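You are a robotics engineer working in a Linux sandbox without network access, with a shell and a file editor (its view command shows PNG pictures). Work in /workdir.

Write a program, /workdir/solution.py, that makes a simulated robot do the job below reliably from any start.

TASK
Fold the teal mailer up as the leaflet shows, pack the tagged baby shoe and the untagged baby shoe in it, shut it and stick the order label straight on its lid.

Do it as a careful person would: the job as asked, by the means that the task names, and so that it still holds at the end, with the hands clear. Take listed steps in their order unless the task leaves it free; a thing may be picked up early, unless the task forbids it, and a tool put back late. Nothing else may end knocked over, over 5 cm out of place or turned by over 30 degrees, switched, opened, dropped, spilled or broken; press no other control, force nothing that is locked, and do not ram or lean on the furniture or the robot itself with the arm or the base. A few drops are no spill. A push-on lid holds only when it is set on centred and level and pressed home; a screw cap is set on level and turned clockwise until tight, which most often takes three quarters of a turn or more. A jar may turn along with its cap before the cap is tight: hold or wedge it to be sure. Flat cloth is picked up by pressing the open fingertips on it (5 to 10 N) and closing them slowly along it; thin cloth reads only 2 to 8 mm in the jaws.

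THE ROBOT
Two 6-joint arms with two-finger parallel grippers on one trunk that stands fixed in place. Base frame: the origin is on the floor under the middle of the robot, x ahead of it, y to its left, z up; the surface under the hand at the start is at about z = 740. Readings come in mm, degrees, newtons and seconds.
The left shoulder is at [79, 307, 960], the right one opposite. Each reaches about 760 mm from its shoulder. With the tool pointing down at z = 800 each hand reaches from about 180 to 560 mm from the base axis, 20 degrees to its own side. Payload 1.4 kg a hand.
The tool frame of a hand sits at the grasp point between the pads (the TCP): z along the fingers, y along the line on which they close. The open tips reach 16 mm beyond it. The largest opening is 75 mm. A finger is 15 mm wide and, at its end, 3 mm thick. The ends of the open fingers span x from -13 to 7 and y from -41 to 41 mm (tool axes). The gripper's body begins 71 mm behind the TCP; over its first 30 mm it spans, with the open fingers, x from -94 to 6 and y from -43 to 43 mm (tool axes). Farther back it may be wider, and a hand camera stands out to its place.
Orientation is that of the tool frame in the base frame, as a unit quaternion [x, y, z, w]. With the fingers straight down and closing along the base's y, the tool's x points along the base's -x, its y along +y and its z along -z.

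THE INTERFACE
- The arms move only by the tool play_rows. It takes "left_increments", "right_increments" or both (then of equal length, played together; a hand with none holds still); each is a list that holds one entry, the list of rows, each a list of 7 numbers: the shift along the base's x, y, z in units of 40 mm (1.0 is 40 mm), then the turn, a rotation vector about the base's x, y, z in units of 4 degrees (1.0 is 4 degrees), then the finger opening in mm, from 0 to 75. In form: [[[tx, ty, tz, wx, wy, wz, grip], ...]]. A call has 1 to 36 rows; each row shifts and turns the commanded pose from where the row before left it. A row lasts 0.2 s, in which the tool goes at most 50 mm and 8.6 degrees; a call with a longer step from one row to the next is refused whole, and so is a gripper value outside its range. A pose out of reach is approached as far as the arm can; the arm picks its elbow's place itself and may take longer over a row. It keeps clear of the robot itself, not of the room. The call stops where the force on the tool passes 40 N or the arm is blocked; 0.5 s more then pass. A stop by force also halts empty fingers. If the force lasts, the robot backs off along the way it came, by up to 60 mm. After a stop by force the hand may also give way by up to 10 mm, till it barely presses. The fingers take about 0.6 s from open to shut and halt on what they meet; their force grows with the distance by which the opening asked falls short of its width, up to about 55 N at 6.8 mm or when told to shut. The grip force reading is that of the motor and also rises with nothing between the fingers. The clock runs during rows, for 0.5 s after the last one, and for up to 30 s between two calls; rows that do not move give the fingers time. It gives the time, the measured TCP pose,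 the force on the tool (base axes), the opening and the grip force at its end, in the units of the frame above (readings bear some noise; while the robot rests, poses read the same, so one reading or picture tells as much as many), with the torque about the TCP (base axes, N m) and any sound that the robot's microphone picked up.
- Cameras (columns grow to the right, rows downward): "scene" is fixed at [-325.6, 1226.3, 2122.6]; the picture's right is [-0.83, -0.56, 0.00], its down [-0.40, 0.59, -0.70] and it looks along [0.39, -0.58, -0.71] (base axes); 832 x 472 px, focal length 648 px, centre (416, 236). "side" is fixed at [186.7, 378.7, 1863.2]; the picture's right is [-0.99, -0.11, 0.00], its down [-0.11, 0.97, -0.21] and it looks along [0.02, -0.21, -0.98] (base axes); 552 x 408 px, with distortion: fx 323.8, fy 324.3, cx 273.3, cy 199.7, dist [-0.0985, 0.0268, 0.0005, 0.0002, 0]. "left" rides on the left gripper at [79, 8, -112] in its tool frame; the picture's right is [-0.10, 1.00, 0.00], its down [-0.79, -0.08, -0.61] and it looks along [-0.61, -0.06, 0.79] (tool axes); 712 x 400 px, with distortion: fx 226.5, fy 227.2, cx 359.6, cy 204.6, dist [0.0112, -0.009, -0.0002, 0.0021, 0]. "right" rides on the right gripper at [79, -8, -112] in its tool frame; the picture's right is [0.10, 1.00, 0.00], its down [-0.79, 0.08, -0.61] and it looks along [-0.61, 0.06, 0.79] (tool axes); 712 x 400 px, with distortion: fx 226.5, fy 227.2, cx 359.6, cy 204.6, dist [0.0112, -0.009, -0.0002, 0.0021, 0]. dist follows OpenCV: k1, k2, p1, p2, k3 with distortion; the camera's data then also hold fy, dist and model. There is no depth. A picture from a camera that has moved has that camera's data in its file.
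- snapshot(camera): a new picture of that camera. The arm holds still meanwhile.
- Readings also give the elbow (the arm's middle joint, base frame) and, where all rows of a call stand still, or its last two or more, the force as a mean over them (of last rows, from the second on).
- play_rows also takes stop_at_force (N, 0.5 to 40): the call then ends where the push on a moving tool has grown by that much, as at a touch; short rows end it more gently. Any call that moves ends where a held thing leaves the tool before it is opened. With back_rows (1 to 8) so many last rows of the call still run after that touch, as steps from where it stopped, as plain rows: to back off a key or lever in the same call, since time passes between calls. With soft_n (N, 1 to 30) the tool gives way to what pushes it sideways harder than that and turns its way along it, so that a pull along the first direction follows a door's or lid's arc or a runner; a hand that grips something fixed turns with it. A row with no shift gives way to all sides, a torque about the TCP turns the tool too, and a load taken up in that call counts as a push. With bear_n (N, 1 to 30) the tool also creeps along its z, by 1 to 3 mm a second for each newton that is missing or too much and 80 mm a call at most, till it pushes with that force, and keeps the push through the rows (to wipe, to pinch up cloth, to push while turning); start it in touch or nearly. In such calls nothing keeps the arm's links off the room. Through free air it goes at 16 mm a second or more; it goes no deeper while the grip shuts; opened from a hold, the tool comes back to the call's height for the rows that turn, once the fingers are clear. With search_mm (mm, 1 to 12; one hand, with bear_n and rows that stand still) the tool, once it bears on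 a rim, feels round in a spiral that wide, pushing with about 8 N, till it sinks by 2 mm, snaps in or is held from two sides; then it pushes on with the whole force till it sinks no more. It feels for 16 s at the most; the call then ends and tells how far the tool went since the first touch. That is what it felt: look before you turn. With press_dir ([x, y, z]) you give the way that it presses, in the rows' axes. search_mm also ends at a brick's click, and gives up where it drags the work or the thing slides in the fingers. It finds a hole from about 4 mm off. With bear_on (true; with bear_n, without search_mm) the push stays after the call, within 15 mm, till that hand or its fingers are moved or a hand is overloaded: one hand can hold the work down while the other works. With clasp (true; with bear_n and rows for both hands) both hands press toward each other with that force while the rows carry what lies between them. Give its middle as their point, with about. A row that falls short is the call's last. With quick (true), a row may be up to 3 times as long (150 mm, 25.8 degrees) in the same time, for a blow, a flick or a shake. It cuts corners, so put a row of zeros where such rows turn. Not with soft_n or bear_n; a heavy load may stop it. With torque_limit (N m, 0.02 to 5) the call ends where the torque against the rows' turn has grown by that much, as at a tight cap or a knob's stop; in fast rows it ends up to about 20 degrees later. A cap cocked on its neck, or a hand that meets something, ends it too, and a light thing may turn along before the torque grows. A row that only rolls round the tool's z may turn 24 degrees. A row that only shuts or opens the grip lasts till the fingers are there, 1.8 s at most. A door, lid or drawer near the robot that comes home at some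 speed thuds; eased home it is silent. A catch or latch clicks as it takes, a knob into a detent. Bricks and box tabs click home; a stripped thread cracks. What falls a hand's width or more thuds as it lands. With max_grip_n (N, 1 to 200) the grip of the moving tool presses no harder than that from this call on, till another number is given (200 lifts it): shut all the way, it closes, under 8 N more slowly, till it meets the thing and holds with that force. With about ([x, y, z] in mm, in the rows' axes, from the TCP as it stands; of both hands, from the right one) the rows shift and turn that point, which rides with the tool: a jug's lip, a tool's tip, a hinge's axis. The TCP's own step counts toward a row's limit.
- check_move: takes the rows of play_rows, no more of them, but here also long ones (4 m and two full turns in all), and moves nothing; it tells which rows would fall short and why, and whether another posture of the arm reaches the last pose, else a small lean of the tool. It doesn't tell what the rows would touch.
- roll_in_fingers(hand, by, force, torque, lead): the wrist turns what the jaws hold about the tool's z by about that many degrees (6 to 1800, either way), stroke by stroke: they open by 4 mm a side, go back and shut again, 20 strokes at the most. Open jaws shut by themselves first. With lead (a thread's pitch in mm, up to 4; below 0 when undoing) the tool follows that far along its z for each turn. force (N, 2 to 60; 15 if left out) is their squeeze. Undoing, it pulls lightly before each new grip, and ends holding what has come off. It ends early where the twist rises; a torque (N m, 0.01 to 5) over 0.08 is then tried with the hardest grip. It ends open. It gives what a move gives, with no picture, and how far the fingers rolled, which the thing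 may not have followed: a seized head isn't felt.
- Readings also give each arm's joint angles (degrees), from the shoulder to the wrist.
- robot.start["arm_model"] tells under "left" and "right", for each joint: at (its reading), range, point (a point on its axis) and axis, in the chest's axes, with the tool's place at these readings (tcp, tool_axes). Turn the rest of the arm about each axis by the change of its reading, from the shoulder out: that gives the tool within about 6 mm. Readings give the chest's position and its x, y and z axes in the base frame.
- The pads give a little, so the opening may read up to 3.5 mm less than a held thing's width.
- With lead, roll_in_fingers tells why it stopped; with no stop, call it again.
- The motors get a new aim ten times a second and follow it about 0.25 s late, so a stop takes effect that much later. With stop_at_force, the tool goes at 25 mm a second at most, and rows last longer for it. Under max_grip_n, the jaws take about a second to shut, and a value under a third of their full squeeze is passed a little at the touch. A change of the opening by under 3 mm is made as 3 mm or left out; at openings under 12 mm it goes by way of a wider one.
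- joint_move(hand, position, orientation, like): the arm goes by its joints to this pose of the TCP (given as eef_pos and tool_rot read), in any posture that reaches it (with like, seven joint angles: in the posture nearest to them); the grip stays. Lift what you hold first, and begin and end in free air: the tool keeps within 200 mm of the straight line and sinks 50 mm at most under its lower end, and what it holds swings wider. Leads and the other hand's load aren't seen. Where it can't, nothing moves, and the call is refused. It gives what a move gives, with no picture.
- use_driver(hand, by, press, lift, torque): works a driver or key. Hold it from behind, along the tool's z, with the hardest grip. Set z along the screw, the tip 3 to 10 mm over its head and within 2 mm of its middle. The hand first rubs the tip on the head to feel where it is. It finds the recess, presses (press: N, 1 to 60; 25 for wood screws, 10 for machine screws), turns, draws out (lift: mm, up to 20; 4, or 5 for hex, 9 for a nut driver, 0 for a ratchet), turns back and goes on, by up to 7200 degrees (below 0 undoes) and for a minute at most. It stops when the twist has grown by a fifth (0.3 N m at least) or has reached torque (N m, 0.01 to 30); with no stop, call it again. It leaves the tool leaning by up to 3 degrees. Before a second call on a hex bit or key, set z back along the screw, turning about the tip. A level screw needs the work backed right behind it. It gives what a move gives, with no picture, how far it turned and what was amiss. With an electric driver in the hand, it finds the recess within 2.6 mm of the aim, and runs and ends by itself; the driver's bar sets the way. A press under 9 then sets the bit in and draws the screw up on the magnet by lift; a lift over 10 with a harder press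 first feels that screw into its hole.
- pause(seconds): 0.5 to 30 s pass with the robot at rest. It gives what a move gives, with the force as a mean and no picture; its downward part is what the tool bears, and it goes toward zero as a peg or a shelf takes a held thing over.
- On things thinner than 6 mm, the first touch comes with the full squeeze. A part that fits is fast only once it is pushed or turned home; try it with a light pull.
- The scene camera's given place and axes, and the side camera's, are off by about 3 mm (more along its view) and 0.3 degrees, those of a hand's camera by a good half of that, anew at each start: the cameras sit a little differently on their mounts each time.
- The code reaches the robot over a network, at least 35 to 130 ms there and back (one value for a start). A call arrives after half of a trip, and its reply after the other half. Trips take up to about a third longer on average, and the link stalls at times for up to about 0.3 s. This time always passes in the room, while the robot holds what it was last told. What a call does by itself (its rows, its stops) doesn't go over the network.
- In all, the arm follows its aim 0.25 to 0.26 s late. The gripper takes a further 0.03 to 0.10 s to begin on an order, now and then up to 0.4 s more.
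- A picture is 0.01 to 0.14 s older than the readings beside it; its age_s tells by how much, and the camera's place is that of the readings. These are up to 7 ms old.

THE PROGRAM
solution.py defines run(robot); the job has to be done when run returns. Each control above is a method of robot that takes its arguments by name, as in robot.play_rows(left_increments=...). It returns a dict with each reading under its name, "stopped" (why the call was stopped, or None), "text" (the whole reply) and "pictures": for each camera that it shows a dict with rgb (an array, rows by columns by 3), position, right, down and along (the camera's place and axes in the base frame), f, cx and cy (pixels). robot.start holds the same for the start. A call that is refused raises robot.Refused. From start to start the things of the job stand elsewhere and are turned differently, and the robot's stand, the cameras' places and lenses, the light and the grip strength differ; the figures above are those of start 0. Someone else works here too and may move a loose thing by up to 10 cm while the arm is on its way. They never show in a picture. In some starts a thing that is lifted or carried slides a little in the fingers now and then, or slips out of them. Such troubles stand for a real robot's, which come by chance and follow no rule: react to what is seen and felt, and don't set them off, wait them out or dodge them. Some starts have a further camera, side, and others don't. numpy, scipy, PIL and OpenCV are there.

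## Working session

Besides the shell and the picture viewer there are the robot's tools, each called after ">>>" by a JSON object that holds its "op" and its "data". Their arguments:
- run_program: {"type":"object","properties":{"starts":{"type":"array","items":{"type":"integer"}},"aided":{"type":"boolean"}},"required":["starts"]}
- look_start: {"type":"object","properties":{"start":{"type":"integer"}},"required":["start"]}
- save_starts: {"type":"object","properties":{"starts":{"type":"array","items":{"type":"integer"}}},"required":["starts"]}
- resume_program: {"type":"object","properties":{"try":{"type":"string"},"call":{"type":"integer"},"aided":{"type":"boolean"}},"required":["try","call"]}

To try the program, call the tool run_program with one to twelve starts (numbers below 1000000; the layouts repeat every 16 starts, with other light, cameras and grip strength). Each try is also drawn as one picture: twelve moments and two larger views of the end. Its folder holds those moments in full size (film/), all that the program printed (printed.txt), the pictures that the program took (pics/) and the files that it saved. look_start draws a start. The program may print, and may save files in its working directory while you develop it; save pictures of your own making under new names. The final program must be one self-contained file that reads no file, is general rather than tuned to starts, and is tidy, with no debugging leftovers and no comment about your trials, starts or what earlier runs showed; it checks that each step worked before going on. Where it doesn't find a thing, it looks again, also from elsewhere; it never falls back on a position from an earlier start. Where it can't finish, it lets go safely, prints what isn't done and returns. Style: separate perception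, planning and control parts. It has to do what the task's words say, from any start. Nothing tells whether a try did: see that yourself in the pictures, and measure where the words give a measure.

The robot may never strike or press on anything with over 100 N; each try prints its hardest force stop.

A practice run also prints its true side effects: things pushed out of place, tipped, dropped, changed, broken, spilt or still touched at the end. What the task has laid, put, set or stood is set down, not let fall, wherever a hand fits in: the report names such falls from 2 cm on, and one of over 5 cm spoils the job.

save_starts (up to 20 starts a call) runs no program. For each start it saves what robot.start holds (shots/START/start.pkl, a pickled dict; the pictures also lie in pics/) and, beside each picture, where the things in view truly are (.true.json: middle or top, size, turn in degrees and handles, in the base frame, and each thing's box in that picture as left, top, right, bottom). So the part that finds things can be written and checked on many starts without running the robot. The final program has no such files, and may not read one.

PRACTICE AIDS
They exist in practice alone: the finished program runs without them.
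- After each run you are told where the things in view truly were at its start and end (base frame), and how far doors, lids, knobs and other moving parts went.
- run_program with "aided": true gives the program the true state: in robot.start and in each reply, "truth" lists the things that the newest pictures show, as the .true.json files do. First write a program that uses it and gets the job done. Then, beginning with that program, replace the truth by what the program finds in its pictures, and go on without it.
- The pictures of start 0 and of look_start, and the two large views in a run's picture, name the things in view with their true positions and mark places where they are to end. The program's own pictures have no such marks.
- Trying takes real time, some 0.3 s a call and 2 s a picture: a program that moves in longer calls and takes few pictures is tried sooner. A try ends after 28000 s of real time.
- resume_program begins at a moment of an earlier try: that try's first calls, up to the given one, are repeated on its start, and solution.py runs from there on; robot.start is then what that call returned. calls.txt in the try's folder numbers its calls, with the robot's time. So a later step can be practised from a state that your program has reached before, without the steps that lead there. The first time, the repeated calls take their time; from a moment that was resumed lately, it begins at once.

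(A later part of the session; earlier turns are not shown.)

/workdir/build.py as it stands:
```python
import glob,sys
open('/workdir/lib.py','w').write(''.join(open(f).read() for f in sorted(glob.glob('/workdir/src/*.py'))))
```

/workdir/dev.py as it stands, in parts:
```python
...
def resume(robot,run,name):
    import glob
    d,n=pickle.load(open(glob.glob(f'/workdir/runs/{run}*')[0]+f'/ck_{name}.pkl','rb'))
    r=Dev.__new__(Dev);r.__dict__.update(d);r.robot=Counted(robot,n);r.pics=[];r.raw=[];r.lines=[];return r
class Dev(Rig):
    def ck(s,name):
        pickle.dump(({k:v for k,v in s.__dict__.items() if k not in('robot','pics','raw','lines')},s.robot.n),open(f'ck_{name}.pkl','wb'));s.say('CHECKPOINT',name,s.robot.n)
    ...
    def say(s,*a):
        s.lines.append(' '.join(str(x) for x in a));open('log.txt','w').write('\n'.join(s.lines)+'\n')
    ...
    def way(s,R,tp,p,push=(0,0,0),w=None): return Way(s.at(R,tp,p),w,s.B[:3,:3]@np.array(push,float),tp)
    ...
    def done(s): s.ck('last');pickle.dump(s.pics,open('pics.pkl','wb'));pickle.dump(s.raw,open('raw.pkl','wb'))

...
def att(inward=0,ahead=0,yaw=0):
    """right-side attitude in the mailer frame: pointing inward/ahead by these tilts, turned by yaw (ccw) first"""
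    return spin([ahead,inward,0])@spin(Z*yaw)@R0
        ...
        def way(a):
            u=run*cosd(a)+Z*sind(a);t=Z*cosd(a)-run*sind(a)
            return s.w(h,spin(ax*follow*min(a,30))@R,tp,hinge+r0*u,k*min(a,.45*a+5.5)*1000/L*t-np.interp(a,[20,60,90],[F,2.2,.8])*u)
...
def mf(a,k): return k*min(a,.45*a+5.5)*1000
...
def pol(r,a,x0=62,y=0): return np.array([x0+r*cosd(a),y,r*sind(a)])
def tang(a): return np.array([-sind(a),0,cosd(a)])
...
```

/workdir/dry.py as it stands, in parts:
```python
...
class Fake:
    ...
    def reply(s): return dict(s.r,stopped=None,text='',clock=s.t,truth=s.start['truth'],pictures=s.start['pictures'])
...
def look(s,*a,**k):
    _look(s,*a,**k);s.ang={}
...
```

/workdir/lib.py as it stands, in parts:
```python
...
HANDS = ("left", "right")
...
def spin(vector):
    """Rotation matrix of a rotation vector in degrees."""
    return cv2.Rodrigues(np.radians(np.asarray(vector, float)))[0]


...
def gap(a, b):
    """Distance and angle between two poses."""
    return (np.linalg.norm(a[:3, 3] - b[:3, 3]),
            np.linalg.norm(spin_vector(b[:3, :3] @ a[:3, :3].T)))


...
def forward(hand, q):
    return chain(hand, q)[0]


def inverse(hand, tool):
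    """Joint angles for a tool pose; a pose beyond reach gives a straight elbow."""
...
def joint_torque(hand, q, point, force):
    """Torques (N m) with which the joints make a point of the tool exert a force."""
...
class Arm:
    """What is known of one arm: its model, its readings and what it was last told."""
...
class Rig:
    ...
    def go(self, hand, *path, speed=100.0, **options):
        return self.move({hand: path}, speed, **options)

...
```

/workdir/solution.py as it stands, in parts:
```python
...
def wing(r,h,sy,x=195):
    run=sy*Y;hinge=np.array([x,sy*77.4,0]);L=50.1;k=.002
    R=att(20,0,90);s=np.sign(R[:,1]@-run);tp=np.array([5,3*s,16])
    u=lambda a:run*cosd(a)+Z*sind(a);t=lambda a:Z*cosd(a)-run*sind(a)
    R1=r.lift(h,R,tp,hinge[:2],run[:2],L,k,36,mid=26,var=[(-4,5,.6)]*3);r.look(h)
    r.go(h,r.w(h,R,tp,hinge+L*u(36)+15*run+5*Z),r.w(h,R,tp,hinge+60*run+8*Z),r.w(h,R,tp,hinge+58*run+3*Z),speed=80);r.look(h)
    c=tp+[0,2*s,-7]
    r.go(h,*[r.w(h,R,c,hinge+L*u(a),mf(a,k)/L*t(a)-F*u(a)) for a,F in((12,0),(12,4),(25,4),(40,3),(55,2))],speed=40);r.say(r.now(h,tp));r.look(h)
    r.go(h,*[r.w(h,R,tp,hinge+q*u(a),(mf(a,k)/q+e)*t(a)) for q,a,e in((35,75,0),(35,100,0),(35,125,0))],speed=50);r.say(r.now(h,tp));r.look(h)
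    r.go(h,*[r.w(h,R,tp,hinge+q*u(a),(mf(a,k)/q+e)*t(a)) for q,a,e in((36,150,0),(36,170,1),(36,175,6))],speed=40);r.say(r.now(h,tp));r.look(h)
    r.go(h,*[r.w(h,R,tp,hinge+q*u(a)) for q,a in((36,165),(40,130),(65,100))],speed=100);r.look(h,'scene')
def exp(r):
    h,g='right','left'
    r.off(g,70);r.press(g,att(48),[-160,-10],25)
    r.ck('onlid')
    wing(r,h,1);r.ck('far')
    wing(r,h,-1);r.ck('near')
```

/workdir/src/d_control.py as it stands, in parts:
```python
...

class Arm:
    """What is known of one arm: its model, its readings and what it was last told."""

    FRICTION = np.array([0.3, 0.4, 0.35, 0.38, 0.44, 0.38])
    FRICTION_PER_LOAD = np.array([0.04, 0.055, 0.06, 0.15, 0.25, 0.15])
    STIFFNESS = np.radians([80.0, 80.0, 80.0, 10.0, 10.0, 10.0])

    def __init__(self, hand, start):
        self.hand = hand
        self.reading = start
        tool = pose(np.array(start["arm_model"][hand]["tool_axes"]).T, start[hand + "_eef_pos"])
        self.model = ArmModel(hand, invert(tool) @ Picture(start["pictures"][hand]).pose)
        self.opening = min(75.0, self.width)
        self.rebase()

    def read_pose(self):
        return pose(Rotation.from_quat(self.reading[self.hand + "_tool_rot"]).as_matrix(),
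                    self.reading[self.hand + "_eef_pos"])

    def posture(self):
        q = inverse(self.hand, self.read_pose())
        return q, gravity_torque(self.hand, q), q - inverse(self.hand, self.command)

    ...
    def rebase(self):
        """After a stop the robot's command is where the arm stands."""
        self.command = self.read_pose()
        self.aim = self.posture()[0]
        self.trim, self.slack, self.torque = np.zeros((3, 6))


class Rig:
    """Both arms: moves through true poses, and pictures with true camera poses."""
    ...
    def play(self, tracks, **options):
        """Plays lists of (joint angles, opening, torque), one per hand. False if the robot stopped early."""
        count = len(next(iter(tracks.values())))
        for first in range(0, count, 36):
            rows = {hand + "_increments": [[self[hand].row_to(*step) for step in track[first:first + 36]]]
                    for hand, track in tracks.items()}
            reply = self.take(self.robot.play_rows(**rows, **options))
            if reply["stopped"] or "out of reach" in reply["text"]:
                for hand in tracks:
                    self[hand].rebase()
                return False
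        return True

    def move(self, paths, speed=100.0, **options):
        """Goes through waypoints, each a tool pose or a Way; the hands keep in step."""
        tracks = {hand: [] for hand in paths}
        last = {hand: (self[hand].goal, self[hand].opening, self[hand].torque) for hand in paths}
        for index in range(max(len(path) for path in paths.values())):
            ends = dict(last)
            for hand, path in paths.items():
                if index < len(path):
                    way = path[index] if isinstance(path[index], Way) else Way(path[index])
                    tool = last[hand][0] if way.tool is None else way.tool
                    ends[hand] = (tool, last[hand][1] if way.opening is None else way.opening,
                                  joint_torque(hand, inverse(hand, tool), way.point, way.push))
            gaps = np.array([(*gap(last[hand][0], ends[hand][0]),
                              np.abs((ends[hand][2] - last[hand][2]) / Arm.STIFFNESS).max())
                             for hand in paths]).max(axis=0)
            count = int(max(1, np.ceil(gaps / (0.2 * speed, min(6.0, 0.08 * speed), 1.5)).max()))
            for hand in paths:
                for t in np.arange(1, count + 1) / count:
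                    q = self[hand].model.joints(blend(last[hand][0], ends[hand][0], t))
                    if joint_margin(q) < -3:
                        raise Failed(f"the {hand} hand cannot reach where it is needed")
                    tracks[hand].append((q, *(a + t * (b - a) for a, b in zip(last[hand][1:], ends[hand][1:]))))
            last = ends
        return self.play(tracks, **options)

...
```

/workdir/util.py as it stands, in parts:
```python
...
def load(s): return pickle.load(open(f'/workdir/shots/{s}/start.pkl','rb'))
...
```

>>> {"op": "resume_program", "data": {"try": "038_start3", "call": 33, "aided": true}}

```text
start 3: the program crashed; ended at 107 s after 23 calls; force stops 0; side effects: mailer lid is still touched; picture: runs/040_start3/film.png
truly, at the start (base frame, mm): teal mailer middle [431.0, -43.0, 741.0], turned -87.0 degrees; tagged baby shoe middle [430.0, 258.0, 761.0], turned 87.0 degrees; teal mailer inside top [435.0, -43.0, 742.0], turned -87.0 degrees; untagged baby shoe middle [610.0, 205.0, 761.0], turned -59.0 degrees; order label middle [542.0, -427.0, 815.0], turned -55.0 degrees; teal mailer right front ear middle [347.0, -159.0, 741.0], turned to -0.0 degrees (shut 90.0, open 0.0); teal mailer left front ear middle [335.0, 63.0, 741.0], turned to -0.0 degrees (shut 90.0, open 0.0); teal mailer right wall top middle [439.0, -189.0, 741.0], turned to 0.0 degrees (shut 90.0, open 0.0); teal mailer right outer wall middle [437.0, -158.0, 741.0], turned to 0.0 degrees (shut 90.0, open 0.0); teal mailer right inner wall middle [440.0, -220.0, 741.0], turned to 0.0 degrees (shut 90.0, open 0.0); teal mailer left wall top middle [423.0, 103.0, 741.0], turned to 0.0 degrees (shut 90.0, open 0.0); teal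 mailer left inner wall middle [421.0, 134.0, 741.0], turned to 0.0 degrees (shut 90.0, open 0.0); teal mailer left outer wall middle [425.0, 72.0, 741.0], turned to 0.0 degrees (shut 90.0, open 0.0); teal mailer front wall middle [340.0, -48.0, 741.0], turned to 0.0 degrees (shut 90.0, open 0.0); teal mailer right back ear middle [526.0, -149.0, 741.0], turned to 0.0 degrees (shut 90.0, open 0.0); teal mailer left back ear middle [514.0, 73.0, 741.0], turned to 0.0 degrees (shut 90.0, open 0.0)
truly, at the end (base frame, mm): teal mailer middle [365.0, -4.0, 741.0], turned -172.0 degrees; tagged baby shoe middle [430.0, 258.0, 761.0], turned 87.0 degrees; teal mailer inside top [366.0, -8.0, 742.0], turned -172.0 degrees; untagged baby shoe middle [610.0, 205.0, 761.0], turned -59.0 degrees; order label middle [542.0, -427.0, 815.0], turned -55.0 degrees; teal mailer lid middle [391.0, -183.0, 741.0], turned to 0.0 degrees (shut 90.0, open 0.0); teal mailer back wall middle [378.0, -95.0, 741.0], turned to -0.0 degrees (shut 90.0, open 0.0); teal mailer left lid wing middle [490.0, -172.0, 741.0], turned to 0.0 degrees (shut 90.0, open 0.0); teal mailer left back ear middle [488.0, -77.0, 741.0], turned to 0.1 degrees (shut 90.0, open 0.0); teal mailer tuck flap middle [403.0, -269.0, 741.0], turned to 0.1 degrees (shut 90.0, open 0.0); teal mailer right lid wing middle [293.0, -200.0, 741.0], turned to 0.3 degrees (shut 90.0, open 0.0); teal mailer right back ear middle [268.0, -109.0, 741.0], turned to 0.2 degrees (shut 90.0, open 0.0); teal mailer left outer wall middle [479.0, 12.0, 741.0], turned to -0.0 degrees (shut 90.0, open 0.0); teal mailer left inner wall middle [540.0, 21.0, 741.0], turned to 0.1 degrees (shut 90.0, open 0.0); teal mailer left wall top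 middle [510.0, 17.0, 741.0], turned to 0.1 degrees (shut 90.0, open 0.0); teal mailer right outer wall middle [251.0, -21.0, 741.0], turned to -0.4 degrees (shut 90.0, open 0.0)
truly, parts that move: teal mailer right front ear turns from 90 (shut) to 0 (open) degrees: -0 at the start, -11 to -0 on the way, -11 at the end; teal mailer left front ear turns from 90 (shut) to 0 (open) degrees: -0 at the start, -11 to -0 on the way, -11 at the end; teal mailer right wall top turns from 90 (shut) to 0 (open) degrees: 0 at the start, 0 to 0 on the way, -0 at the end; teal mailer right outer wall turns from 90 (shut) to 0 (open) degrees: 0 at the start, -0.4 to 0 on the way, -0.4 at the end; teal mailer right inner wall turns from 90 (shut) to 0 (open) degrees: 0 at the start, 0 to 0 on the way, 0 at the end; teal mailer left wall top turns from 90 (shut) to 0 (open) degrees: 0 at the start, 0 to 0.2 on the way, 0.1 at the end; teal mailer left inner wall turns from 90 (shut) to 0 (open) degrees: 0 at the start, 0 to 0.1 on the way, 0.1 at the end; teal mailer left outer wall turns from 90 (shut) to 0 (open) degrees: 0 at the start, 0 to 0 on the way, -0 at the end
Traceback (most recent call last):
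  File "solution.py", line 6, in run
    try: exp(r)
         ~~~^^^
  File "solution.py", line 23, in exp
    wing(r,h,1);r.ck('far')
    ~~~~^^^^^^^
  File "solution.py", line 12, in wing
    R1=r.lift(h,R,tp,hinge[:2],run[:2],L,k,36,mid=26,var=[(-4,5,.6)]*3);r.look(h)
  File "/workdir/dev.py", line 120, in _lift
    raise Failed('no lift')
lib.Failed: no lift
```

```bash
cd /workdir && cat $(ls -d runs/* | tail -1)/log.txt
```

```text
  ! 69.7 stopped in row 18 (left hand): the arm was blocked; the commanded pose is now the measured one [] [-1.2, 0.6, 1.0] [0.6, 0.3, -0.2]
CHECKPOINT onlid 38
lift -4 5 0.6 [191.6 133.8  -1.1] [192.  117.   -1.4] r 3.0 a 28.3 False
lift -4 5 0.6 [190.6 133.4  -1. ] [191.2 112.8  -0.9] r 2.9 a 33.7 False
lift -4 5 0.6 [191.  131.3  -1.4] [191.8 113.6  -1.4] r 2.5 a 40.1 False
CHECKPOINT last 56
```

View /workdir/runs/040_start3/film.png

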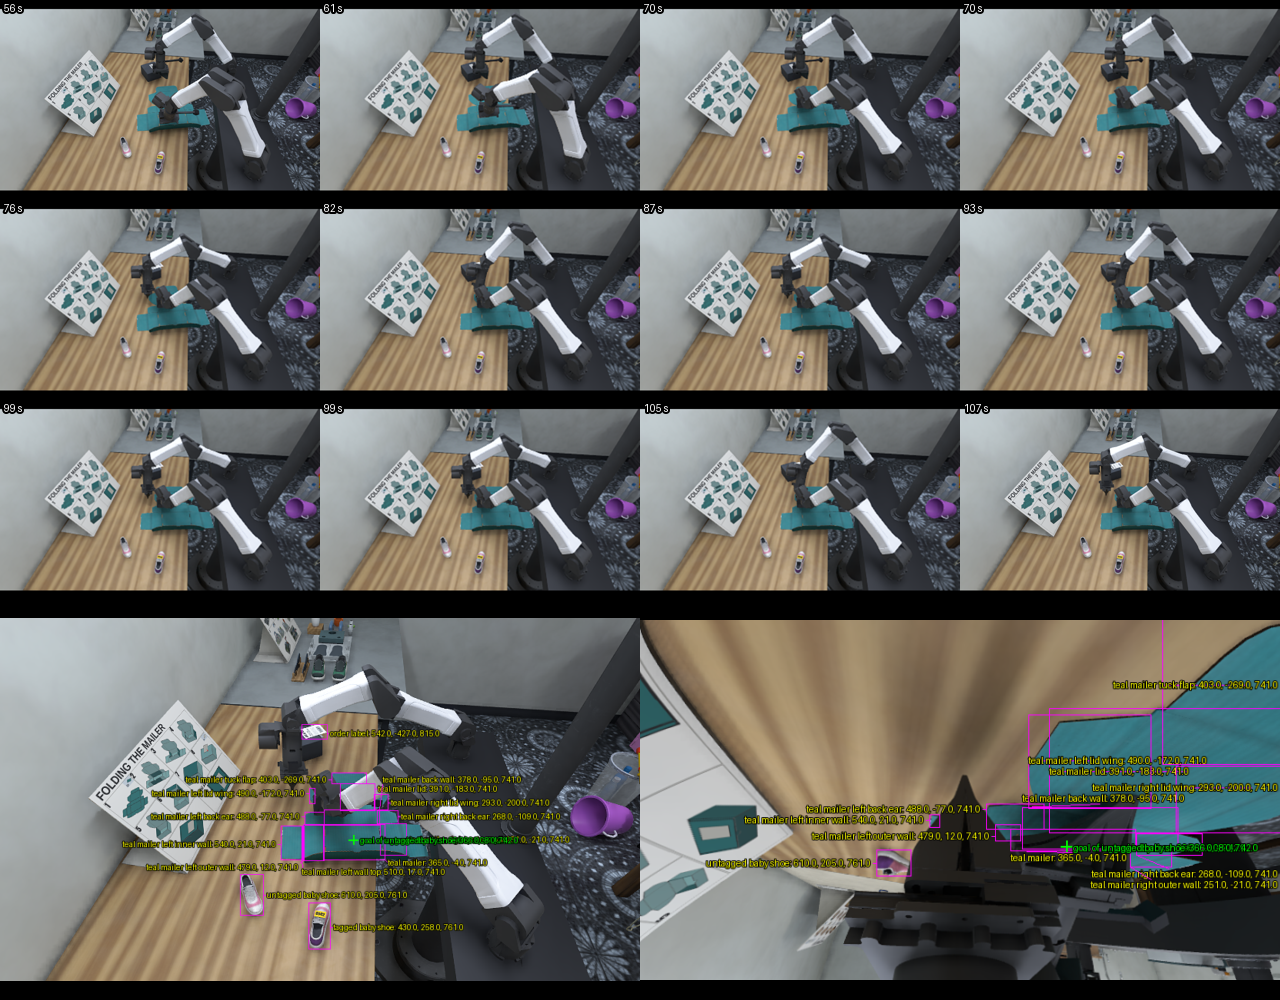

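```bash
cd /workdir && tail -24 runs/040_start3/calls.txt | tr '\n' ';'; python3 - <<'E'
from dev import *
d,n=pickle.load(open('runs/040_start3/ck_onlid.pkl','rb'))
r=Dev.__new__(Dev);r.__dict__.update(d)
for h in HANDS:
    print(h,r.now(h,[0,0,16]),r[h].posture()[0],r[h].aim,r[h].posture()[2],r[h].force)
d,n=pickle.load(open('runs/040_start3/ck_last.pkl','rb'))
r=Dev.__new__(Dev);r.__dict__.update(d)
for h in HANDS:
    print(h,r.now(h,[0,0,16]),r[h].posture()[0],r[h].aim,r[h].posture()[2],r[h].force)
E
```

```text
33 58.9 s play_rows;34 61.3 s play_rows;35 63.3 s play_rows;36 64.1 s play_rows;37 65.0 s play_rows;38 69.7 s play_rows;39 73.5 s play_rows;40 74.5 s play_rows;41 75.9 s play_rows;42 78.1 s play_rows;43 81.7 s play_rows;44 84.3 s play_rows;45 85.1 s play_rows;46 86.0 s play_rows;47 87.4 s play_rows;48 89.6 s play_rows;49 93.2 s play_rows;50 95.6 s play_rows;51 96.6 s play_rows;52 97.7 s play_rows;53 99.1 s play_rows;54 101.2 s play_rows;55 105.0 s play_rows;56 107.3 s play_rows;left [-161.5  -13.5    4.1] [41.5 62.8 81.9 -7.  62.7 60.3] [41.5 62.8 81.9 -7.  62.7 60.3] [0. 0. 0. 0. 0. 0.] [-1.2  0.6  1. ]
right [305.6  -5.   58.4] [-0.6 42.5 84.5 51.7 88.6 -8.7] [-0.6 42.  84.9 51.7 88.8 -8.4] [ 0.3 -0.4  0.2 -0.4 -0.6  0.1] [ 0.6  0.3 -0.2]
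left [-161.5  -12.6    4. ] [41.6 62.7 81.4 -5.8 63.4 59.9] [41.5 62.8 81.9 -7.  62.7 60.3] [ 0.1 -0.1 -0.5  1.2  0.8 -0.4] [-0.6  0.8  2.5]
right [184.6 143.8  31.2] [ 12.6  64.5  48.4  61.9  68.  -85.6] [ 12.5  63.1  51.   60.3  68.9 -85.4] [ 0.4  0.3 -1.9  1.2 -0.6  0.2] [-5.3 -1.1 -0.1]
```

```bash
cd /workdir && python3 - <<'E'
from dev import *
d,n=pickle.load(open('runs/040_start3/ck_onlid.pkl','rb'))
r=Dev.__new__(Dev);r.__dict__.update(d)
def lead(h,R,xy,f):
    w=r.w(h,R,[0,0,16],[*xy,1.7],[0,0,-f]);q=inverse(h,w.tool);dq=joint_torque(h,q,w.point,w.push)/Arm.STIFFNESS
    return np.round(gap(forward(h,q),forward(h,q+dq)),1),dq.round(1)
for f in(6,15,20,25): print(f,lead('left',att(48),[-160,-10],f))
print('ok cases',lead('right',att(40),[30,-30],20),lead('left',att(22),[20,-10],20))
print(lead('left',att(30),[-160,-10],20),lead('left',att(40),[-160,-10],20))
w=[r.w('left',att(48),[0,0,16],[-160,-10,z]).tool for z in(26.7,4.7,1.7)]
E
grep -n "blocked" -r runs/*/log.txt runs/*/printed.txt | head; grep -n "r.press\|\.press(" runs/038_start3/*.py | head
```

```text
6 (array([53.3,  8.5]), array([ 0. ,  2.4,  1.4,  4.6,  2.9, -1.1]))
15 (array([132.3,  21.4]), array([ 0. ,  6. ,  3.5, 11.5,  7.3, -2.8]))
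20 (array([175.2,  28.6]), array([ 0. ,  8. ,  4.7, 15.4,  9.7, -3.7]))
25 (array([217.1,  35.9]), array([ 0. , 10. ,  5.8, 19.2, 12.2, -4.7]))
ok cases (array([75.6, 14.7]), array([ 0. ,  5.1,  2.3, -1.9, 13.9, -3.2])) (array([90. , 15.8]), array([ 0. ,  5.8,  3.2,  4.4,  8.7, -1.9]))
(array([151.8,  23.8]), array([ 0. ,  8.1,  4.6,  9.8,  8.9, -2.5])) (array([166.6,  26.8]), array([ 0. ,  8. ,  4.7, 13.1,  9.6, -3.2]))
runs/018_start3/log.txt:22:  ! 195.2 stopped in row 3 (right hand): the arm was blocked; the commanded pose is now the measured one ['the right forearm leant on something, up to 16 N: ', 'stops so far: 1']
runs/040_start3/log.txt:1:  ! 69.7 stopped in row 18 (left hand): the arm was blocked; the commanded pose is now the measured one [] [-1.2, 0.6, 1.0] [0.6, 0.3, -0.2]
25:    r.press(g,att(22),[20,y],20);r.ck('held2')
```

```bash
cd /workdir
python3 - <<'E'
s=open('solution.py').read()
s=s.replace("r.press(g,att(48),[-160,-10],25)","r.press(g,att(45),[-155,-10],14)")
s=s.replace("    R1=r.lift","    hold=lambda b: r.go('left',r.w('left',att(45),[0,0,16],[-155,-10,1.7],[0,b*sy,-14]),speed=60)\n    hold(3)\n    R1=r.lift")
s=s.replace("var=[(-4,5,.6)]*3","var=[(-4,4.5,.6)]*3,down=4.5")
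s=s.replace("    r.go(h,*[r.w(h,R,tp,hinge+q*u(a),(mf(a,k)/q+e)*t(a)) for q,a,e in((36,150","    hold(0)\n    r.go(h,*[r.w(h,R,tp,hinge+q*u(a),(mf(a,k)/q+e)*t(a)) for q,a,e in((36,150")
open('solution.py','w').write(s)
E
python3 dry.py
```

```text
dry: time 38 {'L20 hh': 13, 'L21 hh': 14}
```

>>> {"op": "resume_program", "data": {"try": "038_start3", "call": 33, "aided": true}}

```text
start 3: the program crashed; ended at 128 s after 43 calls; force stops 0; side effects: mailer lid is still touched; picture: runs/041_start3/film.png
truly, at the start (base frame, mm): teal mailer middle [431.0, -43.0, 741.0], turned -87.0 degrees; tagged baby shoe middle [430.0, 258.0, 761.0], turned 87.0 degrees; teal mailer inside top [435.0, -43.0, 742.0], turned -87.0 degrees; untagged baby shoe middle [610.0, 205.0, 761.0], turned -59.0 degrees; order label middle [542.0, -427.0, 815.0], turned -55.0 degrees; teal mailer right front ear middle [347.0, -159.0, 741.0], turned to -0.0 degrees (shut 90.0, open 0.0); teal mailer left front ear middle [335.0, 63.0, 741.0], turned to -0.0 degrees (shut 90.0, open 0.0); teal mailer right wall top middle [439.0, -189.0, 741.0], turned to 0.0 degrees (shut 90.0, open 0.0); teal mailer right outer wall middle [437.0, -158.0, 741.0], turned to 0.0 degrees (shut 90.0, open 0.0); teal mailer right inner wall middle [440.0, -220.0, 741.0], turned to 0.0 degrees (shut 90.0, open 0.0); teal mailer left wall top middle [423.0, 103.0, 741.0], turned to 0.0 degrees (shut 90.0, open 0.0); teal mailer left inner wall middle [421.0, 134.0, 741.0], turned to 0.0 degrees (shut 90.0, open 0.0); teal mailer left outer wall middle [425.0, 72.0, 741.0], turned to 0.0 degrees (shut 90.0, open 0.0); teal mailer front wall middle [340.0, -48.0, 741.0], turned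 to 0.0 degrees (shut 90.0, open 0.0); teal mailer right back ear middle [526.0, -149.0, 741.0], turned to 0.0 degrees (shut 90.0, open 0.0); teal mailer left back ear middle [514.0, 73.0, 741.0], turned to 0.0 degrees (shut 90.0, open 0.0)
truly, at the end (base frame, mm): teal mailer middle [394.0, -5.0, 741.0], turned -161.0 degrees; tagged baby shoe middle [430.0, 258.0, 761.0], turned 87.0 degrees; teal mailer inside top [395.0, -9.0, 742.0], turned -161.0 degrees; untagged baby shoe middle [610.0, 205.0, 761.0], turned -59.0 degrees; order label middle [542.0, -427.0, 815.0], turned -55.0 degrees; teal mailer lid middle [451.0, -176.0, 741.0], turned to 0.0 degrees (shut 90.0, open 0.0); teal mailer back wall middle [423.0, -91.0, 741.0], turned to -0.0 degrees (shut 90.0, open 0.0); teal mailer right lid wing middle [358.0, -210.0, 741.0], turned to 0.1 degrees (shut 90.0, open 0.0); teal mailer right back ear middle [317.0, -125.0, 741.0], turned to 0.2 degrees (shut 90.0, open 0.0); teal mailer left lid wing middle [524.0, -154.0, 763.0], turned to 94.1 degrees (shut 90.0, open 0.0); teal mailer tuck flap middle [479.0, -258.0, 741.0], turned to 0.2 degrees (shut 90.0, open 0.0); teal mailer left back ear middle [528.0, -54.0, 741.0], turned to 0.2 degrees (shut 90.0, open 0.0); teal mailer right outer wall middle [285.0, -41.0, 741.0], turned to -0.0 degrees (shut 90.0, open 0.0); teal mailer right wall top middle [255.0, -51.0, 741.0], turned to -0.0 degrees (shut 90.0, open 0.0); teal mailer right inner wall middle [226.0, -61.0, 741.0], turned to -0.0 degrees (shut 90.0, open 0.0); teal mailer left outer wall middle [503.0, 32.0, 741.0], turned to -0.0 degrees (shut 90.0, open 0.0)
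truly, parts that move: teal mailer right front ear turns from 90 (shut) to 0 (open) degrees: -0 at the start, -11 to -0 on the way, -11 at the end; teal mailer left front ear turns from 90 (shut) to 0 (open) degrees: -0 at the start, -11 to -0 on the way, -11 at the end; teal mailer right wall top turns from 90 (shut) to 0 (open) degrees: 0 at the start, 0 to 0 on the way, -0 at the end; teal mailer right outer wall turns from 90 (shut) to 0 (open) degrees: 0 at the start, -0.1 to 0 on the way, -0 at the end; teal mailer right inner wall turns from 90 (shut) to 0 (open) degrees: 0 at the start, 0 to 0 on the way, -0 at the end; teal mailer left wall top turns from 90 (shut) to 0 (open) degrees: 0 at the start, 0 to 0.2 on the way, 0.2 at the end; teal mailer left inner wall turns from 90 (shut) to 0 (open) degrees: 0 at the start, 0 to 0 on the way, 0 at the end; teal mailer left outer wall turns from 90 (shut) to 0 (open) degrees: 0 at the start, 0 to 0 on the way, -0 at the end
Traceback (most recent call last):
  File "solution.py", line 6, in run
    try: exp(r)
         ~~~^^^
  File "solution.py", line 27, in exp
    wing(r,h,-1);r.ck('near')
    ~~~~^^^^^^^^
  File "solution.py", line 14, in wing
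    R1=r.lift(h,R,tp,hinge[:2],run[:2],L,k,36,mid=26,var=[(-4,4.5,.6)]*3,down=4.5);r.look(h)
  File "/workdir/dev.py", line 120, in _lift
    raise Failed('no lift')
lib.Failed: no lift
```

```bash
cd /workdir && cat $(ls -d runs/* | tail -1)/log.txt
```

```text
CHECKPOINT onlid 37
lift -4 4.5 0.6 [196.4 132.4  -1.3] [196.7 124.4  -1.6] r 49.0 a 28.4 True
LOOK 0  [388.0, -8.0, 741.0] -167.0 tilt 0 {'Lw': 9.3, 'Rw': 0.3}
LOOK 1  [388.0, -8.0, 741.0] -167.0 tilt 0 {'Lw': 9.3, 'Rw': 0.3}
[195.  110.7  30.7]
LOOK 2  [388.0, -8.0, 741.0] -167.0 tilt 0 {'Lw': 48.7, 'Rw': 0.3}
[195.3  37.   19.3]
LOOK 3  [388.0, -8.0, 741.0] -167.0 tilt 0 {'Lw': 155.6, 'Rw': 0.3, 'F': 76.9}
[195.6  29.2   5.7]
LOOK 4  [388.0, -8.0, 741.0] -167.0 tilt 0 {'Lw': 172.0, 'Rw': 0.3, 'F': 76.9}
LOOK 5  [388.0, -8.0, 741.0] -167.0 tilt 0 {'Lw': 94.6, 'Rw': 0.3, 'F': 76.9}
CHECKPOINT far 57
  ! 93.8 stopped in row 2 (left hand): the arm was blocked; the commanded pose is now the measured one [] [-0.2, -0.9, -0.3] [0.2, 0.2, -0.5]
lift -4 4.5 0.6 [ 195.8 -136.7   -0.8] [196.1 -61.5  10.5] r 18.2 a 85.3 False
lift -4 4.5 0.6 [ 195.2 -135.9   -0.6] [194.4 -60.4  10.1] r 18.1 a 82.4 False
lift -4 4.5 0.6 [ 195.4 -135.9   -0.6] [194.4 -60.4   9.9] r 17.8 a 85.2 False
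CHECKPOINT last 76
```

```bash
cd /workdir && cp solution.py tmp/s041.py && cat > solution.py <<'E'
import sys
sys.path.insert(0,'/workdir')
from dev import *
def run(robot):
    r=resume(robot,'041','far')
    try: exp(r)
    finally: r.done()
def exp(r):
    for h,R,xy,fs in(('left',att(45),[-155,-10],np.arange(12,30,.5)),('right',att(40,0,90),[225,-10],np.arange(12,39,1.5))):
      for rep in range(2):
        if h=='left' and rep==0: r.go(h,r.w(h,R,[0,0,16],[*xy,1.7],[0,0,-10]))
        else: r.off(h,30);r.press(h,R,xy,10)
        for f in fs[::1+rep*3]:
            ok=r.go(h,r.w(h,R,[0,0,16],[*xy,1.7],[0,0,-f]),speed=60)
            if not ok: break
            last=(f,np.round(gap(r[h].command,r[h].read_pose()),1),r[h].posture()[2],r[h].force)
        r.say(h,'last ok',*last,'stopped at',f,ok)
E
python3 dry.py
```

```text
dry: time 28 {}
```

>>> {"op": "resume_program", "data": {"try": "041_start3", "call": 57, "aided": true}}

```text
start 3: the program ran to its end; ended at 141 s after 48 calls; force stops 0; side effects: mailer lid is still touched; picture: runs/042_start3/film.png
truly, at the start (base frame, mm): teal mailer middle [431.0, -43.0, 741.0], turned -87.0 degrees; tagged baby shoe middle [430.0, 258.0, 761.0], turned 87.0 degrees; teal mailer inside top [435.0, -43.0, 742.0], turned -87.0 degrees; untagged baby shoe middle [610.0, 205.0, 761.0], turned -59.0 degrees; order label middle [542.0, -427.0, 815.0], turned -55.0 degrees; teal mailer right front ear middle [347.0, -159.0, 741.0], turned to -0.0 degrees (shut 90.0, open 0.0); teal mailer left front ear middle [335.0, 63.0, 741.0], turned to -0.0 degrees (shut 90.0, open 0.0); teal mailer right wall top middle [439.0, -189.0, 741.0], turned to 0.0 degrees (shut 90.0, open 0.0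); teal mailer right outer wall middle [437.0, -158.0, 741.0], turned to 0.0 degrees (shut 90.0, open 0.0); teal mailer right inner wall middle [440.0, -220.0, 741.0], turned to 0.0 degrees (shut 90.0, open 0.0); teal mailer left wall top middle [423.0, 103.0, 741.0], turned to 0.0 degrees (shut 90.0, open 0.0); teal mailer left inner wall middle [421.0, 134.0, 741.0], turned to 0.0 degrees (shut 90.0, open 0.0); teal mailer left outer wall middle [425.0, 72.0, 741.0], turned to 0.0 degrees (shut 90.0, open 0.0); teal mailer front wall middle [340.0, -48.0, 741.0], turned to 0.0 degrees (shut 90.0, open 0.0); teal mailer right back ear middle [526.0, -149.0, 741.0], turned to 0.0 degrees (shut 90.0, open 0.0); teal mailer left back ear middle [514.0, 73.0, 741.0], turned to 0.0 degrees (shut 90.0, open 0.0)
truly, at the end (base frame, mm): teal mailer middle [389.0, -10.0, 741.0], turned -167.0 degrees; tagged baby shoe middle [430.0, 258.0, 761.0], turned 87.0 degrees; teal mailer inside top [390.0, -14.0, 742.0], turned -167.0 degrees; untagged baby shoe middle [610.0, 205.0, 761.0], turned -59.0 degrees; order label middle [542.0, -427.0, 815.0], turned -55.0 degrees; teal mailer tuck flap middle [451.0, -270.0, 741.0], turned to 0.4 degrees (shut 90.0, open 0.0); teal mailer lid middle [431.0, -186.0, 741.0], turned to -0.1 degrees (shut 90.0, open 0.0); teal mailer back wall middle [410.0, -98.0, 741.0], turned to -0.0 degrees (shut 90.0, open 0.0); teal mailer left lid wing middle [505.0, -170.0, 763.0], turned to 94.2 degrees (shut 90.0, open 0.0); teal mailer right lid wing middle [335.0, -211.0, 741.0], turned to 0.3 degrees (shut 90.0, open 0.0); teal mailer right back ear middle [302.0, -123.0, 741.0], turned to 0.2 degrees (shut 90.0, open 0.0); teal mailer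 left back ear middle [517.0, -71.0, 741.0], turned to 0.2 degrees (shut 90.0, open 0.0); teal mailer right outer wall middle [277.0, -37.0, 741.0], turned to -0.0 degrees (shut 90.0, open 0.0); teal mailer left outer wall middle [501.0, 17.0, 741.0], turned to -0.0 degrees (shut 90.0, open 0.0); teal mailer right wall top middle [246.0, -44.0, 741.0], turned to -0.0 degrees (shut 90.0, open 0.0); teal mailer front wall middle [373.0, 57.0, 769.0], turned to 76.8 degrees (shut 90.0, open 0.0)
truly, parts that move: teal mailer right front ear turns from 90 (shut) to 0 (open) degrees: -0 at the start, -11 to -0 on the way, -11 at the end; teal mailer left front ear turns from 90 (shut) to 0 (open) degrees: -0 at the start, -11 to -0 on the way, -11 at the end; teal mailer right wall top turns from 90 (shut) to 0 (open) degrees: 0 at the start, 0 to 0 on the way, -0 at the end; teal mailer right outer wall turns from 90 (shut) to 0 (open) degrees: 0 at the start, 0 to 0 on the way, -0 at the end; teal mailer right inner wall turns from 90 (shut) to 0 (open) degrees: 0 at the start, 0 to 0 on the way, 0 at the end; teal mailer left wall top turns from 90 (shut) to 0 (open) degrees: 0 at the start, 0 to 0.2 on the way, 0.1 at the end; teal mailer left inner wall turns from 90 (shut) to 0 (open) degrees: 0 at the start, 0 to 0 on the way, 0 at the end; teal mailer left outer wall turns from 90 (shut) to 0 (open) degrees: 0 at the start, 0 to 0 on the way, -0 at the end
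```

```bash
cd /workdir && cat $(ls -d runs/* | tail -1)/log.txt
```

```text
  ! 98.5 stopped in row 1 (left hand): the arm was blocked; the commanded pose is now the measured one [] [1.1, -0.6, 0.3] [-0.1, -0.4, 1.1]
left last ok 14.0 [115.5  17.9] [-0.3 -6.  -3.  -8.4 -6.5  2.1] [-2.2  3.  15. ] stopped at 14.5 False
  ! 107.3 stopped in row 1 (left hand): the arm was blocked; the commanded pose is now the measured one [] [1.2, -0.2, -0.3] [-0.1, 0.2, -0.4]
left last ok 14.0 [109.4  16.3] [ 0.1 -5.7 -3.3 -7.  -5.3  1.7] [-2.9  4.  17. ] stopped at 16.0 False
right last ok 37.5 [97.6 15.8] [  0.2  -9.1  -3.6   7.1 -15.    0.6] [-0.3 -0.4 35.3] stopped at 37.5 True
right last ok 36.0 [93.3 15. ] [ -0.2  -8.9  -3.5   7.  -14.    0.5] [-0.7 -0.4 35. ] stopped at 36.0 True
CHECKPOINT last 105
```

```bash
cd /workdir
python3 - <<'E'
s=open('src/d_control.py').read()
s=s.replace("""joint_torque(hand, inverse(hand, tool), way.point, way.push))
""","""pushing_torque(hand, tool, way.point, way.push))
""")
s=s.replace('''class Arm:
''','''def pushing_torque(hand, tool, point, push):
    """Joint torques for a push, lessened where the soft joints would trail the command too far."""
    q = inverse(hand, tool)
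    torque = joint_torque(hand, q, point, push)
    lead = gap(forward(hand, q), forward(hand, q + torque / Arm.STIFFNESS))[0]
    return torque * min(1.0, Arm.LONGEST_LEAD / (lead + 1e-6))


class Arm:
''',1)
s=s.replace("""10.0, 10.0, 10.0])
""","""10.0, 10.0, 10.0])
    LONGEST_LEAD = 102.0
""")
open('src/d_control.py','w').write(s)
s=open('tmp/s041.py').read()
s=s.replace("'038','held2'","'041','far'")
s=s[:s.index('def exp')]+'''def exp(r):
    h,g='right','left'
    wing(r,h,-1);r.ck('near')
    tp=[3,3,16];y=-10;L=53;k=.003
    r.go(g,r.w(g,att(45),[0,0,16],[-155,-10,1.7],[-3,0,-14]),speed=60)
    r.go(h,r.w(h,att(20,0,90),tp,[200,-90,90]),r.w(h,att(0),tp,[300,y,90]),speed=200)
    R=r.lift(h,att(0),tp,[241.8,y],[1,0],53,.003,36,mid=26,var=[(-4,6,.6)]*3);r.look(h);tp=[0,3,16]
    r.go(h,r.w(h,R,tp,[305,y,40]),r.w(h,att(56),tp,[312,y,25]),r.w(h,att(56),tp,[302,y,6]),speed=120);r.look(h)
    A=lambda a: att(np.interp(a,[70,150],[56,35]))
    r.go(h,*[r.w(h,A(a),tp,pol(40,a,241.8,y),mf(a,k)/40*tang(a)) for a in(8,25,45,65,85,105,125)],speed=60);r.say(r.now(h,tp));r.look(h)
    r.go(h,*[r.w(h,A(a),tp,pol(40,a,241.8,y),mf(a,k)/40*tang(a)) for a in(140,155)],speed=60);r.say(r.now(h,tp));r.look(h,'scene')
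    r.go(h,*[r.w(h,A(a),tp,pol(q,a,241.8,y)) for q,a in((40,130),(42,90),(60,50))],speed=100);r.look(h,'scene');r.ck('tuck')
'''
open('solution.py','w').write(s)
E
python3 build.py; python3 dry.py
```

```text
dry: time 25 {}Traceback (most recent call last):
  File "/workdir/dry.py", line 46, in <module>
    try: runpy.run_path('/workdir/solution.py')['run'](F)
         ~~~~~~~~~~~~~~~~~~~~~~~~~~~~~~~~~~~~~~~~~~~~~^^^
  File "/workdir/solution.py", line 6, in run
    try: exp(r)
         ~~~^^^
  File "/workdir/solution.py", line 29, in exp
    r.go(h,r.w(h,R,tp,[305,y,40]),r.w(h,att(56),tp,[312,y,25]),r.w(h,att(56),tp,[302,y,6]),speed=120);r.look(h)
    ~~~~^^^^^^^^^^^^^^^^^^^^^^^^^^^^^^^^^^^^^^^^^^^^^^^^^^^^^^^^^^^^^^^^^^^^^^^^^^^^^^^^^^^^^^^^^^^^^
  File "/workdir/lib.py", line 642, in go
    return self.move({hand: path}, speed, **options)
           ~~~~~~~~~^^^^^^^^^^^^^^^^^^^^^^^^^^^^^^^^
  File "/workdir/lib.py", line 636, in move
    raise Failed(f"the {hand} hand cannot reach where it is needed")
lib.Failed: the right hand cannot reach where it is needed
```

>>> {"op": "resume_program", "data": {"try": "041_start3", "call": 57, "aided": true}}

```text
start 3: the program crashed; ended at 156 s after 40 calls; force stops 0; side effects: mailer lid is still touched; picture: runs/043_start3/film.png
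truly, at the start (base frame, mm): teal mailer middle [431.0, -43.0, 741.0], turned -87.0 degrees; tagged baby shoe middle [430.0, 258.0, 761.0], turned 87.0 degrees; teal mailer inside top [435.0, -43.0, 742.0], turned -87.0 degrees; untagged baby shoe middle [610.0, 205.0, 761.0], turned -59.0 degrees; order label middle [542.0, -427.0, 815.0], turned -55.0 degrees; teal mailer right front ear middle [347.0, -159.0, 741.0], turned to -0.0 degrees (shut 90.0, open 0.0); teal mailer left front ear middle [335.0, 63.0, 741.0], turned to -0.0 degrees (shut 90.0, open 0.0); teal mailer right wall top middle [439.0, -189.0, 741.0], turned to 0.0 degrees (shut 90.0, open 0.0); teal mailer right outer wall middle [437.0, -158.0, 741.0], turned to 0.0 degrees (shut 90.0, open 0.0); teal mailer right inner wall middle [440.0, -220.0, 741.0], turned to 0.0 degrees (shut 90.0, open 0.0); teal mailer left wall top middle [423.0, 103.0, 741.0], turned to 0.0 degrees (shut 90.0, open 0.0); teal mailer left inner wall middle [421.0, 134.0, 741.0], turned to 0.0 degrees (shut 90.0, open 0.0); teal mailer left outer wall middle [425.0, 72.0, 741.0], turned to 0.0 degrees (shut 90.0, open 0.0); teal mailer front wall middle [340.0, -48.0, 741.0], turned to 0.0 degrees (shut 90.0, open 0.0); teal mailer right back ear middle [526.0, -149.0, 741.0], turned to 0.0 degrees (shut 90.0, open 0.0); teal mailer left back ear middle [514.0, 73.0, 741.0], turned to 0.0 degrees (shut 90.0, open 0.0)
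truly, at the end (base frame, mm): teal mailer middle [389.0, -6.0, 741.0], turned -165.0 degrees; tagged baby shoe middle [430.0, 258.0, 761.0], turned 87.0 degrees; teal mailer inside top [390.0, -10.0, 742.0], turned -165.0 degrees; untagged baby shoe middle [610.0, 205.0, 761.0], turned -59.0 degrees; order label middle [542.0, -427.0, 815.0], turned -55.0 degrees; teal mailer lid middle [434.0, -181.0, 741.0], turned to 0.0 degrees (shut 90.0, open 0.0); teal mailer back wall middle [412.0, -94.0, 741.0], turned to -0.0 degrees (shut 90.0, open 0.0); teal mailer right lid wing middle [339.0, -208.0, 745.0], turned to 11.7 degrees (shut 90.0, open 0.0); teal mailer tuck flap middle [456.0, -265.0, 741.0], turned to 0.0 degrees (shut 90.0, open 0.0); teal mailer left lid wing middle [508.0, -164.0, 763.0], turned to 94.1 degrees (shut 90.0, open 0.0); teal mailer right back ear middle [304.0, -120.0, 741.0], turned to 0.2 degrees (shut 90.0, open 0.0); teal mailer left back ear middle [519.0, -64.0, 741.0], turned to 0.1 degrees (shut 90.0, open 0.0); teal mailer right outer wall middle [277.0, -35.0, 741.0], turned to -0.0 degrees (shut 90.0, open 0.0); teal mailer right wall top middle [247.0, -43.0, 741.0], turned to -0.0 degrees (shut 90.0, open 0.0); teal mailer left outer wall middle [500.0, 23.0, 741.0], turned to -0.0 degrees (shut 90.0, open 0.0); label feeder middle [575.0, -404.0, 777.0], turned -55.0 degrees
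truly, parts that move: teal mailer right front ear turns from 90 (shut) to 0 (open) degrees: -0 at the start, -0 to -0 on the way, -0 at the end; teal mailer left front ear turns from 90 (shut) to 0 (open) degrees: -0 at the start, -0 to -0 on the way, -0 at the end; teal mailer right wall top turns from 90 (shut) to 0 (open) degrees: 0 at the start, 0 to 0 on the way, -0 at the end; teal mailer right outer wall turns from 90 (shut) to 0 (open) degrees: 0 at the start, 0 to 0 on the way, -0 at the end; teal mailer right inner wall turns from 90 (shut) to 0 (open) degrees: 0 at the start, 0 to 0 on the way, -0 at the end; teal mailer left wall top turns from 90 (shut) to 0 (open) degrees: 0 at the start, 0 to 0 on the way, 0 at the end; teal mailer left inner wall turns from 90 (shut) to 0 (open) degrees: 0 at the start, 0 to 0 on the way, 0 at the end; teal mailer left outer wall turns from 90 (shut) to 0 (open) degrees: 0 at the start, 0 to 0 on the way, -0 at the end
Traceback (most recent call last):
  File "solution.py", line 6, in run
    try: exp(r)
         ~~~^^^
  File "solution.py", line 28, in exp
    R=r.lift(h,att(0),tp,[241.8,y],[1,0],53,.003,36,mid=26,var=[(-4,6,.6)]*3);r.look(h);tp=[0,3,16]
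  File "/workdir/dev.py", line 120, in _lift
    raise Failed('no lift')
lib.Failed: no lift
```

```bash
cd /workdir && cat $(ls -d runs/* | tail -1)/log.txt
```

```text
lift -4 4.5 0.6 [ 195.7 -136.9   -0.8] [ 195.9 -124.4   -0.5] r 48.0 a 27.2 True
LOOK 0  [389.0, -8.0, 741.0] -166.0 tilt 0 {'Rw': 31.0, 'Lw': 94.2, 'T': 0.3}
LOOK 1  [389.0, -8.0, 741.0] -166.0 tilt 0 {'Rw': 9.7, 'Lw': 94.2, 'T': 0.3}
[ 193.3 -106.9   34. ]
LOOK 2  [389.0, -8.0, 741.0] -166.0 tilt 0 {'Rw': 52.0, 'Lw': 94.2, 'T': 0.3}
[ 192.7 -111.1   28.8]
LOOK 3  [389.0, -8.0, 741.0] -166.0 tilt 0 {'Rw': 44.2, 'Lw': 94.2, 'T': 0.3}
  ! 113.1 stopped in row 2 (left hand): the arm was blocked; the commanded pose is now the measured one [] [0.7, -1.3, -0.1] [-0.5, 0.5, 0.7]
[ 193.2 -116.9   -0.2]
LOOK 4  [389.0, -9.0, 741.0] -166.0 tilt 0 {'Lw': 94.1, 'T': 0.3}
LOOK 5  [389.0, -9.0, 741.0] -166.0 tilt 0 {'Rw': 11.6, 'Lw': 94.1, 'T': 0.3}
CHECKPOINT near 77
  ! 119.0 stopped in row 5 (left hand): the arm was blocked; the commanded pose is now the measured one [] [-0.2, 0.0, 0.0] [-0.5, 0.5, 0.1]
lift -4 6 0.6 [294.3 -84.   -0.9] [280.9 -81.8  -0.6] r 15.1 a 55.8 False
lift -4 6 0.6 [293.  -84.5  -0.8] [272.9 -79.9  -0.6] r 14.9 a 49.9 False
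lift -4 6 0.6 [294.  -84.1  -1. ] [271.5 -78.6  -0.5] r 14.9 a 53.4 False
CHECKPOINT last 97
```

```bash
cd /workdir && python3 - <<'E'
s=open('src/d_control.py').read()
s=s.replace("LONGEST_LEAD = 102.0","LONGEST_LEAD = 92.0")
s=s.replace("""                for hand in tracks:
                    self[hand].rebase()
""","""                for hand in HANDS if reply["stopped"] else tracks:
                    self[hand].rebase()
""")
open('src/d_control.py','w').write(s)
s=open('solution.py').read()
s=s.replace("((12,0),(12,4),(25,4),(40,3),(55,2))","((12,0),(12,4),(25,4),(40,3),(55,2),(70,1),(85,0))")
s=s.replace("((35,75,0),(35,100,0),(35,125,0))","((38,100,0),(35,125,0))")
s=s.replace("att(56),tp,[312,y,25]),r.w(h,att(56),tp,[302,y,6])","att(56)@P,tp,[312,y,25]),r.w(h,att(56)@P,tp,[302,y,6])")
s=s.replace("A=lambda a: att(np.interp(a,[70,150],[56,35]))","A=lambda a: att(np.interp(a,[70,150],[56,35]))@P")
s=s.replace("    tp=[3,3,16];y=-10","    P=spin(Y*-25);tp=[3,3,16];y=-10")
open('solution.py','w').write(s)
E
python3 build.py; python3 dry.py
```

```text
dry: time 33 {}
```

>>> {"op": "resume_program", "data": {"try": "041_start3", "call": 57, "aided": true}}

```text
start 3: the program ran to its end; ended at 142 s after 39 calls; force stops 0; side effects: mailer lid is still touched; ticket feed is still touched; picture: runs/044_start3/film.png
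truly, at the start (base frame, mm): teal mailer middle [431.0, -43.0, 741.0], turned -87.0 degrees; tagged baby shoe middle [430.0, 258.0, 761.0], turned 87.0 degrees; teal mailer inside top [435.0, -43.0, 742.0], turned -87.0 degrees; untagged baby shoe middle [610.0, 205.0, 761.0], turned -59.0 degrees; order label middle [542.0, -427.0, 815.0], turned -55.0 degrees; teal mailer right front ear middle [347.0, -159.0, 741.0], turned to -0.0 degrees (shut 90.0, open 0.0); teal mailer left front ear middle [335.0, 63.0, 741.0], turned to -0.0 degrees (shut 90.0, open 0.0); teal mailer right wall top middle [439.0, -189.0, 741.0], turned to 0.0 degrees (shut 90.0, open 0.0); teal mailer right outer wall middle [437.0, -158.0, 741.0], turned to 0.0 degrees (shut 90.0, open 0.0); teal mailer right inner wall middle [440.0, -220.0, 741.0], turned to 0.0 degrees (shut 90.0, open 0.0); teal mailer left wall top middle [423.0, 103.0, 741.0], turned to 0.0 degrees (shut 90.0, open 0.0); teal mailer left inner wall middle [421.0, 134.0, 741.0], turned to 0.0 degrees (shut 90.0, open 0.0); teal mailer left outer wall middle [425.0, 72.0, 741.0], turned to 0.0 degrees (shut 90.0, open 0.0); teal mailer front wall middle [340.0, -48.0, 741.0], turned to 0.0 degrees (shut 90.0, open 0.0); teal mailer right back ear middle [526.0, -149.0, 741.0], turned to 0.0 degrees (shut 90.0, open 0.0); teal mailer left back ear middle [514.0, 73.0, 741.0], turned to 0.0 degrees (shut 90.0, open 0.0)
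truly, at the end (base frame, mm): teal mailer middle [388.0, -7.0, 741.0], turned -166.0 degrees; tagged baby shoe middle [430.0, 258.0, 761.0], turned 87.0 degrees; teal mailer inside top [389.0, -11.0, 742.0], turned -166.0 degrees; untagged baby shoe middle [610.0, 205.0, 761.0], turned -59.0 degrees; order label middle [541.0, -426.0, 815.0], turned -56.0 degrees; teal mailer lid middle [430.0, -183.0, 741.0], turned to 0.1 degrees (shut 90.0, open 0.0); teal mailer tuck flap middle [450.0, -267.0, 745.0], turned to 8.3 degrees (shut 90.0, open 0.0); teal mailer back wall middle [409.0, -95.0, 741.0], turned to -0.1 degrees (shut 90.0, open 0.0); teal mailer right lid wing middle [356.0, -203.0, 763.0], turned to 91.7 degrees (shut 90.0, open 0.0); teal mailer left lid wing middle [505.0, -167.0, 763.0], turned to 94.2 degrees (shut 90.0, open 0.0); teal mailer right back ear middle [301.0, -120.0, 741.0], turned to 0.2 degrees (shut 90.0, open 0.0); teal mailer left back ear middle [517.0, -68.0, 741.0], turned to 0.2 degrees (shut 90.0, open 0.0); label feeder middle [575.0, -403.0, 777.0], turned -56.0 degrees; teal mailer right outer wall middle [276.0, -34.0, 741.0], turned to -0.0 degrees (shut 90.0, open 0.0); teal mailer left outer wall middle [500.0, 20.0, 741.0], turned to -0.0 degrees (shut 90.0, open 0.0); teal mailer right wall top middle [246.0, -41.0, 741.0], turned to -0.0 degrees (shut 90.0, open 0.0)
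truly, parts that move: teal mailer right front ear turns from 90 (shut) to 0 (open) degrees: -0 at the start, -0 to -0 on the way, -0 at the end; teal mailer left front ear turns from 90 (shut) to 0 (open) degrees: -0 at the start, -0 to -0 on the way, -0 at the end; teal mailer right wall top turns from 90 (shut) to 0 (open) degrees: 0 at the start, 0 to 0 on the way, -0 at the end; teal mailer right outer wall turns from 90 (shut) to 0 (open) degrees: 0 at the start, 0 to 0 on the way, -0 at the end; teal mailer right inner wall turns from 90 (shut) to 0 (open) degrees: 0 at the start, 0 to 0 on the way, -0 at the end; teal mailer left wall top turns from 90 (shut) to 0 (open) degrees: 0 at the start, 0 to 0 on the way, 0 at the end; teal mailer left inner wall turns from 90 (shut) to 0 (open) degrees: 0 at the start, 0 to 0 on the way, 0 at the end; teal mailer left outer wall turns from 90 (shut) to 0 (open) degrees: 0 at the start, 0 to 0 on the way, -0 at the end
```

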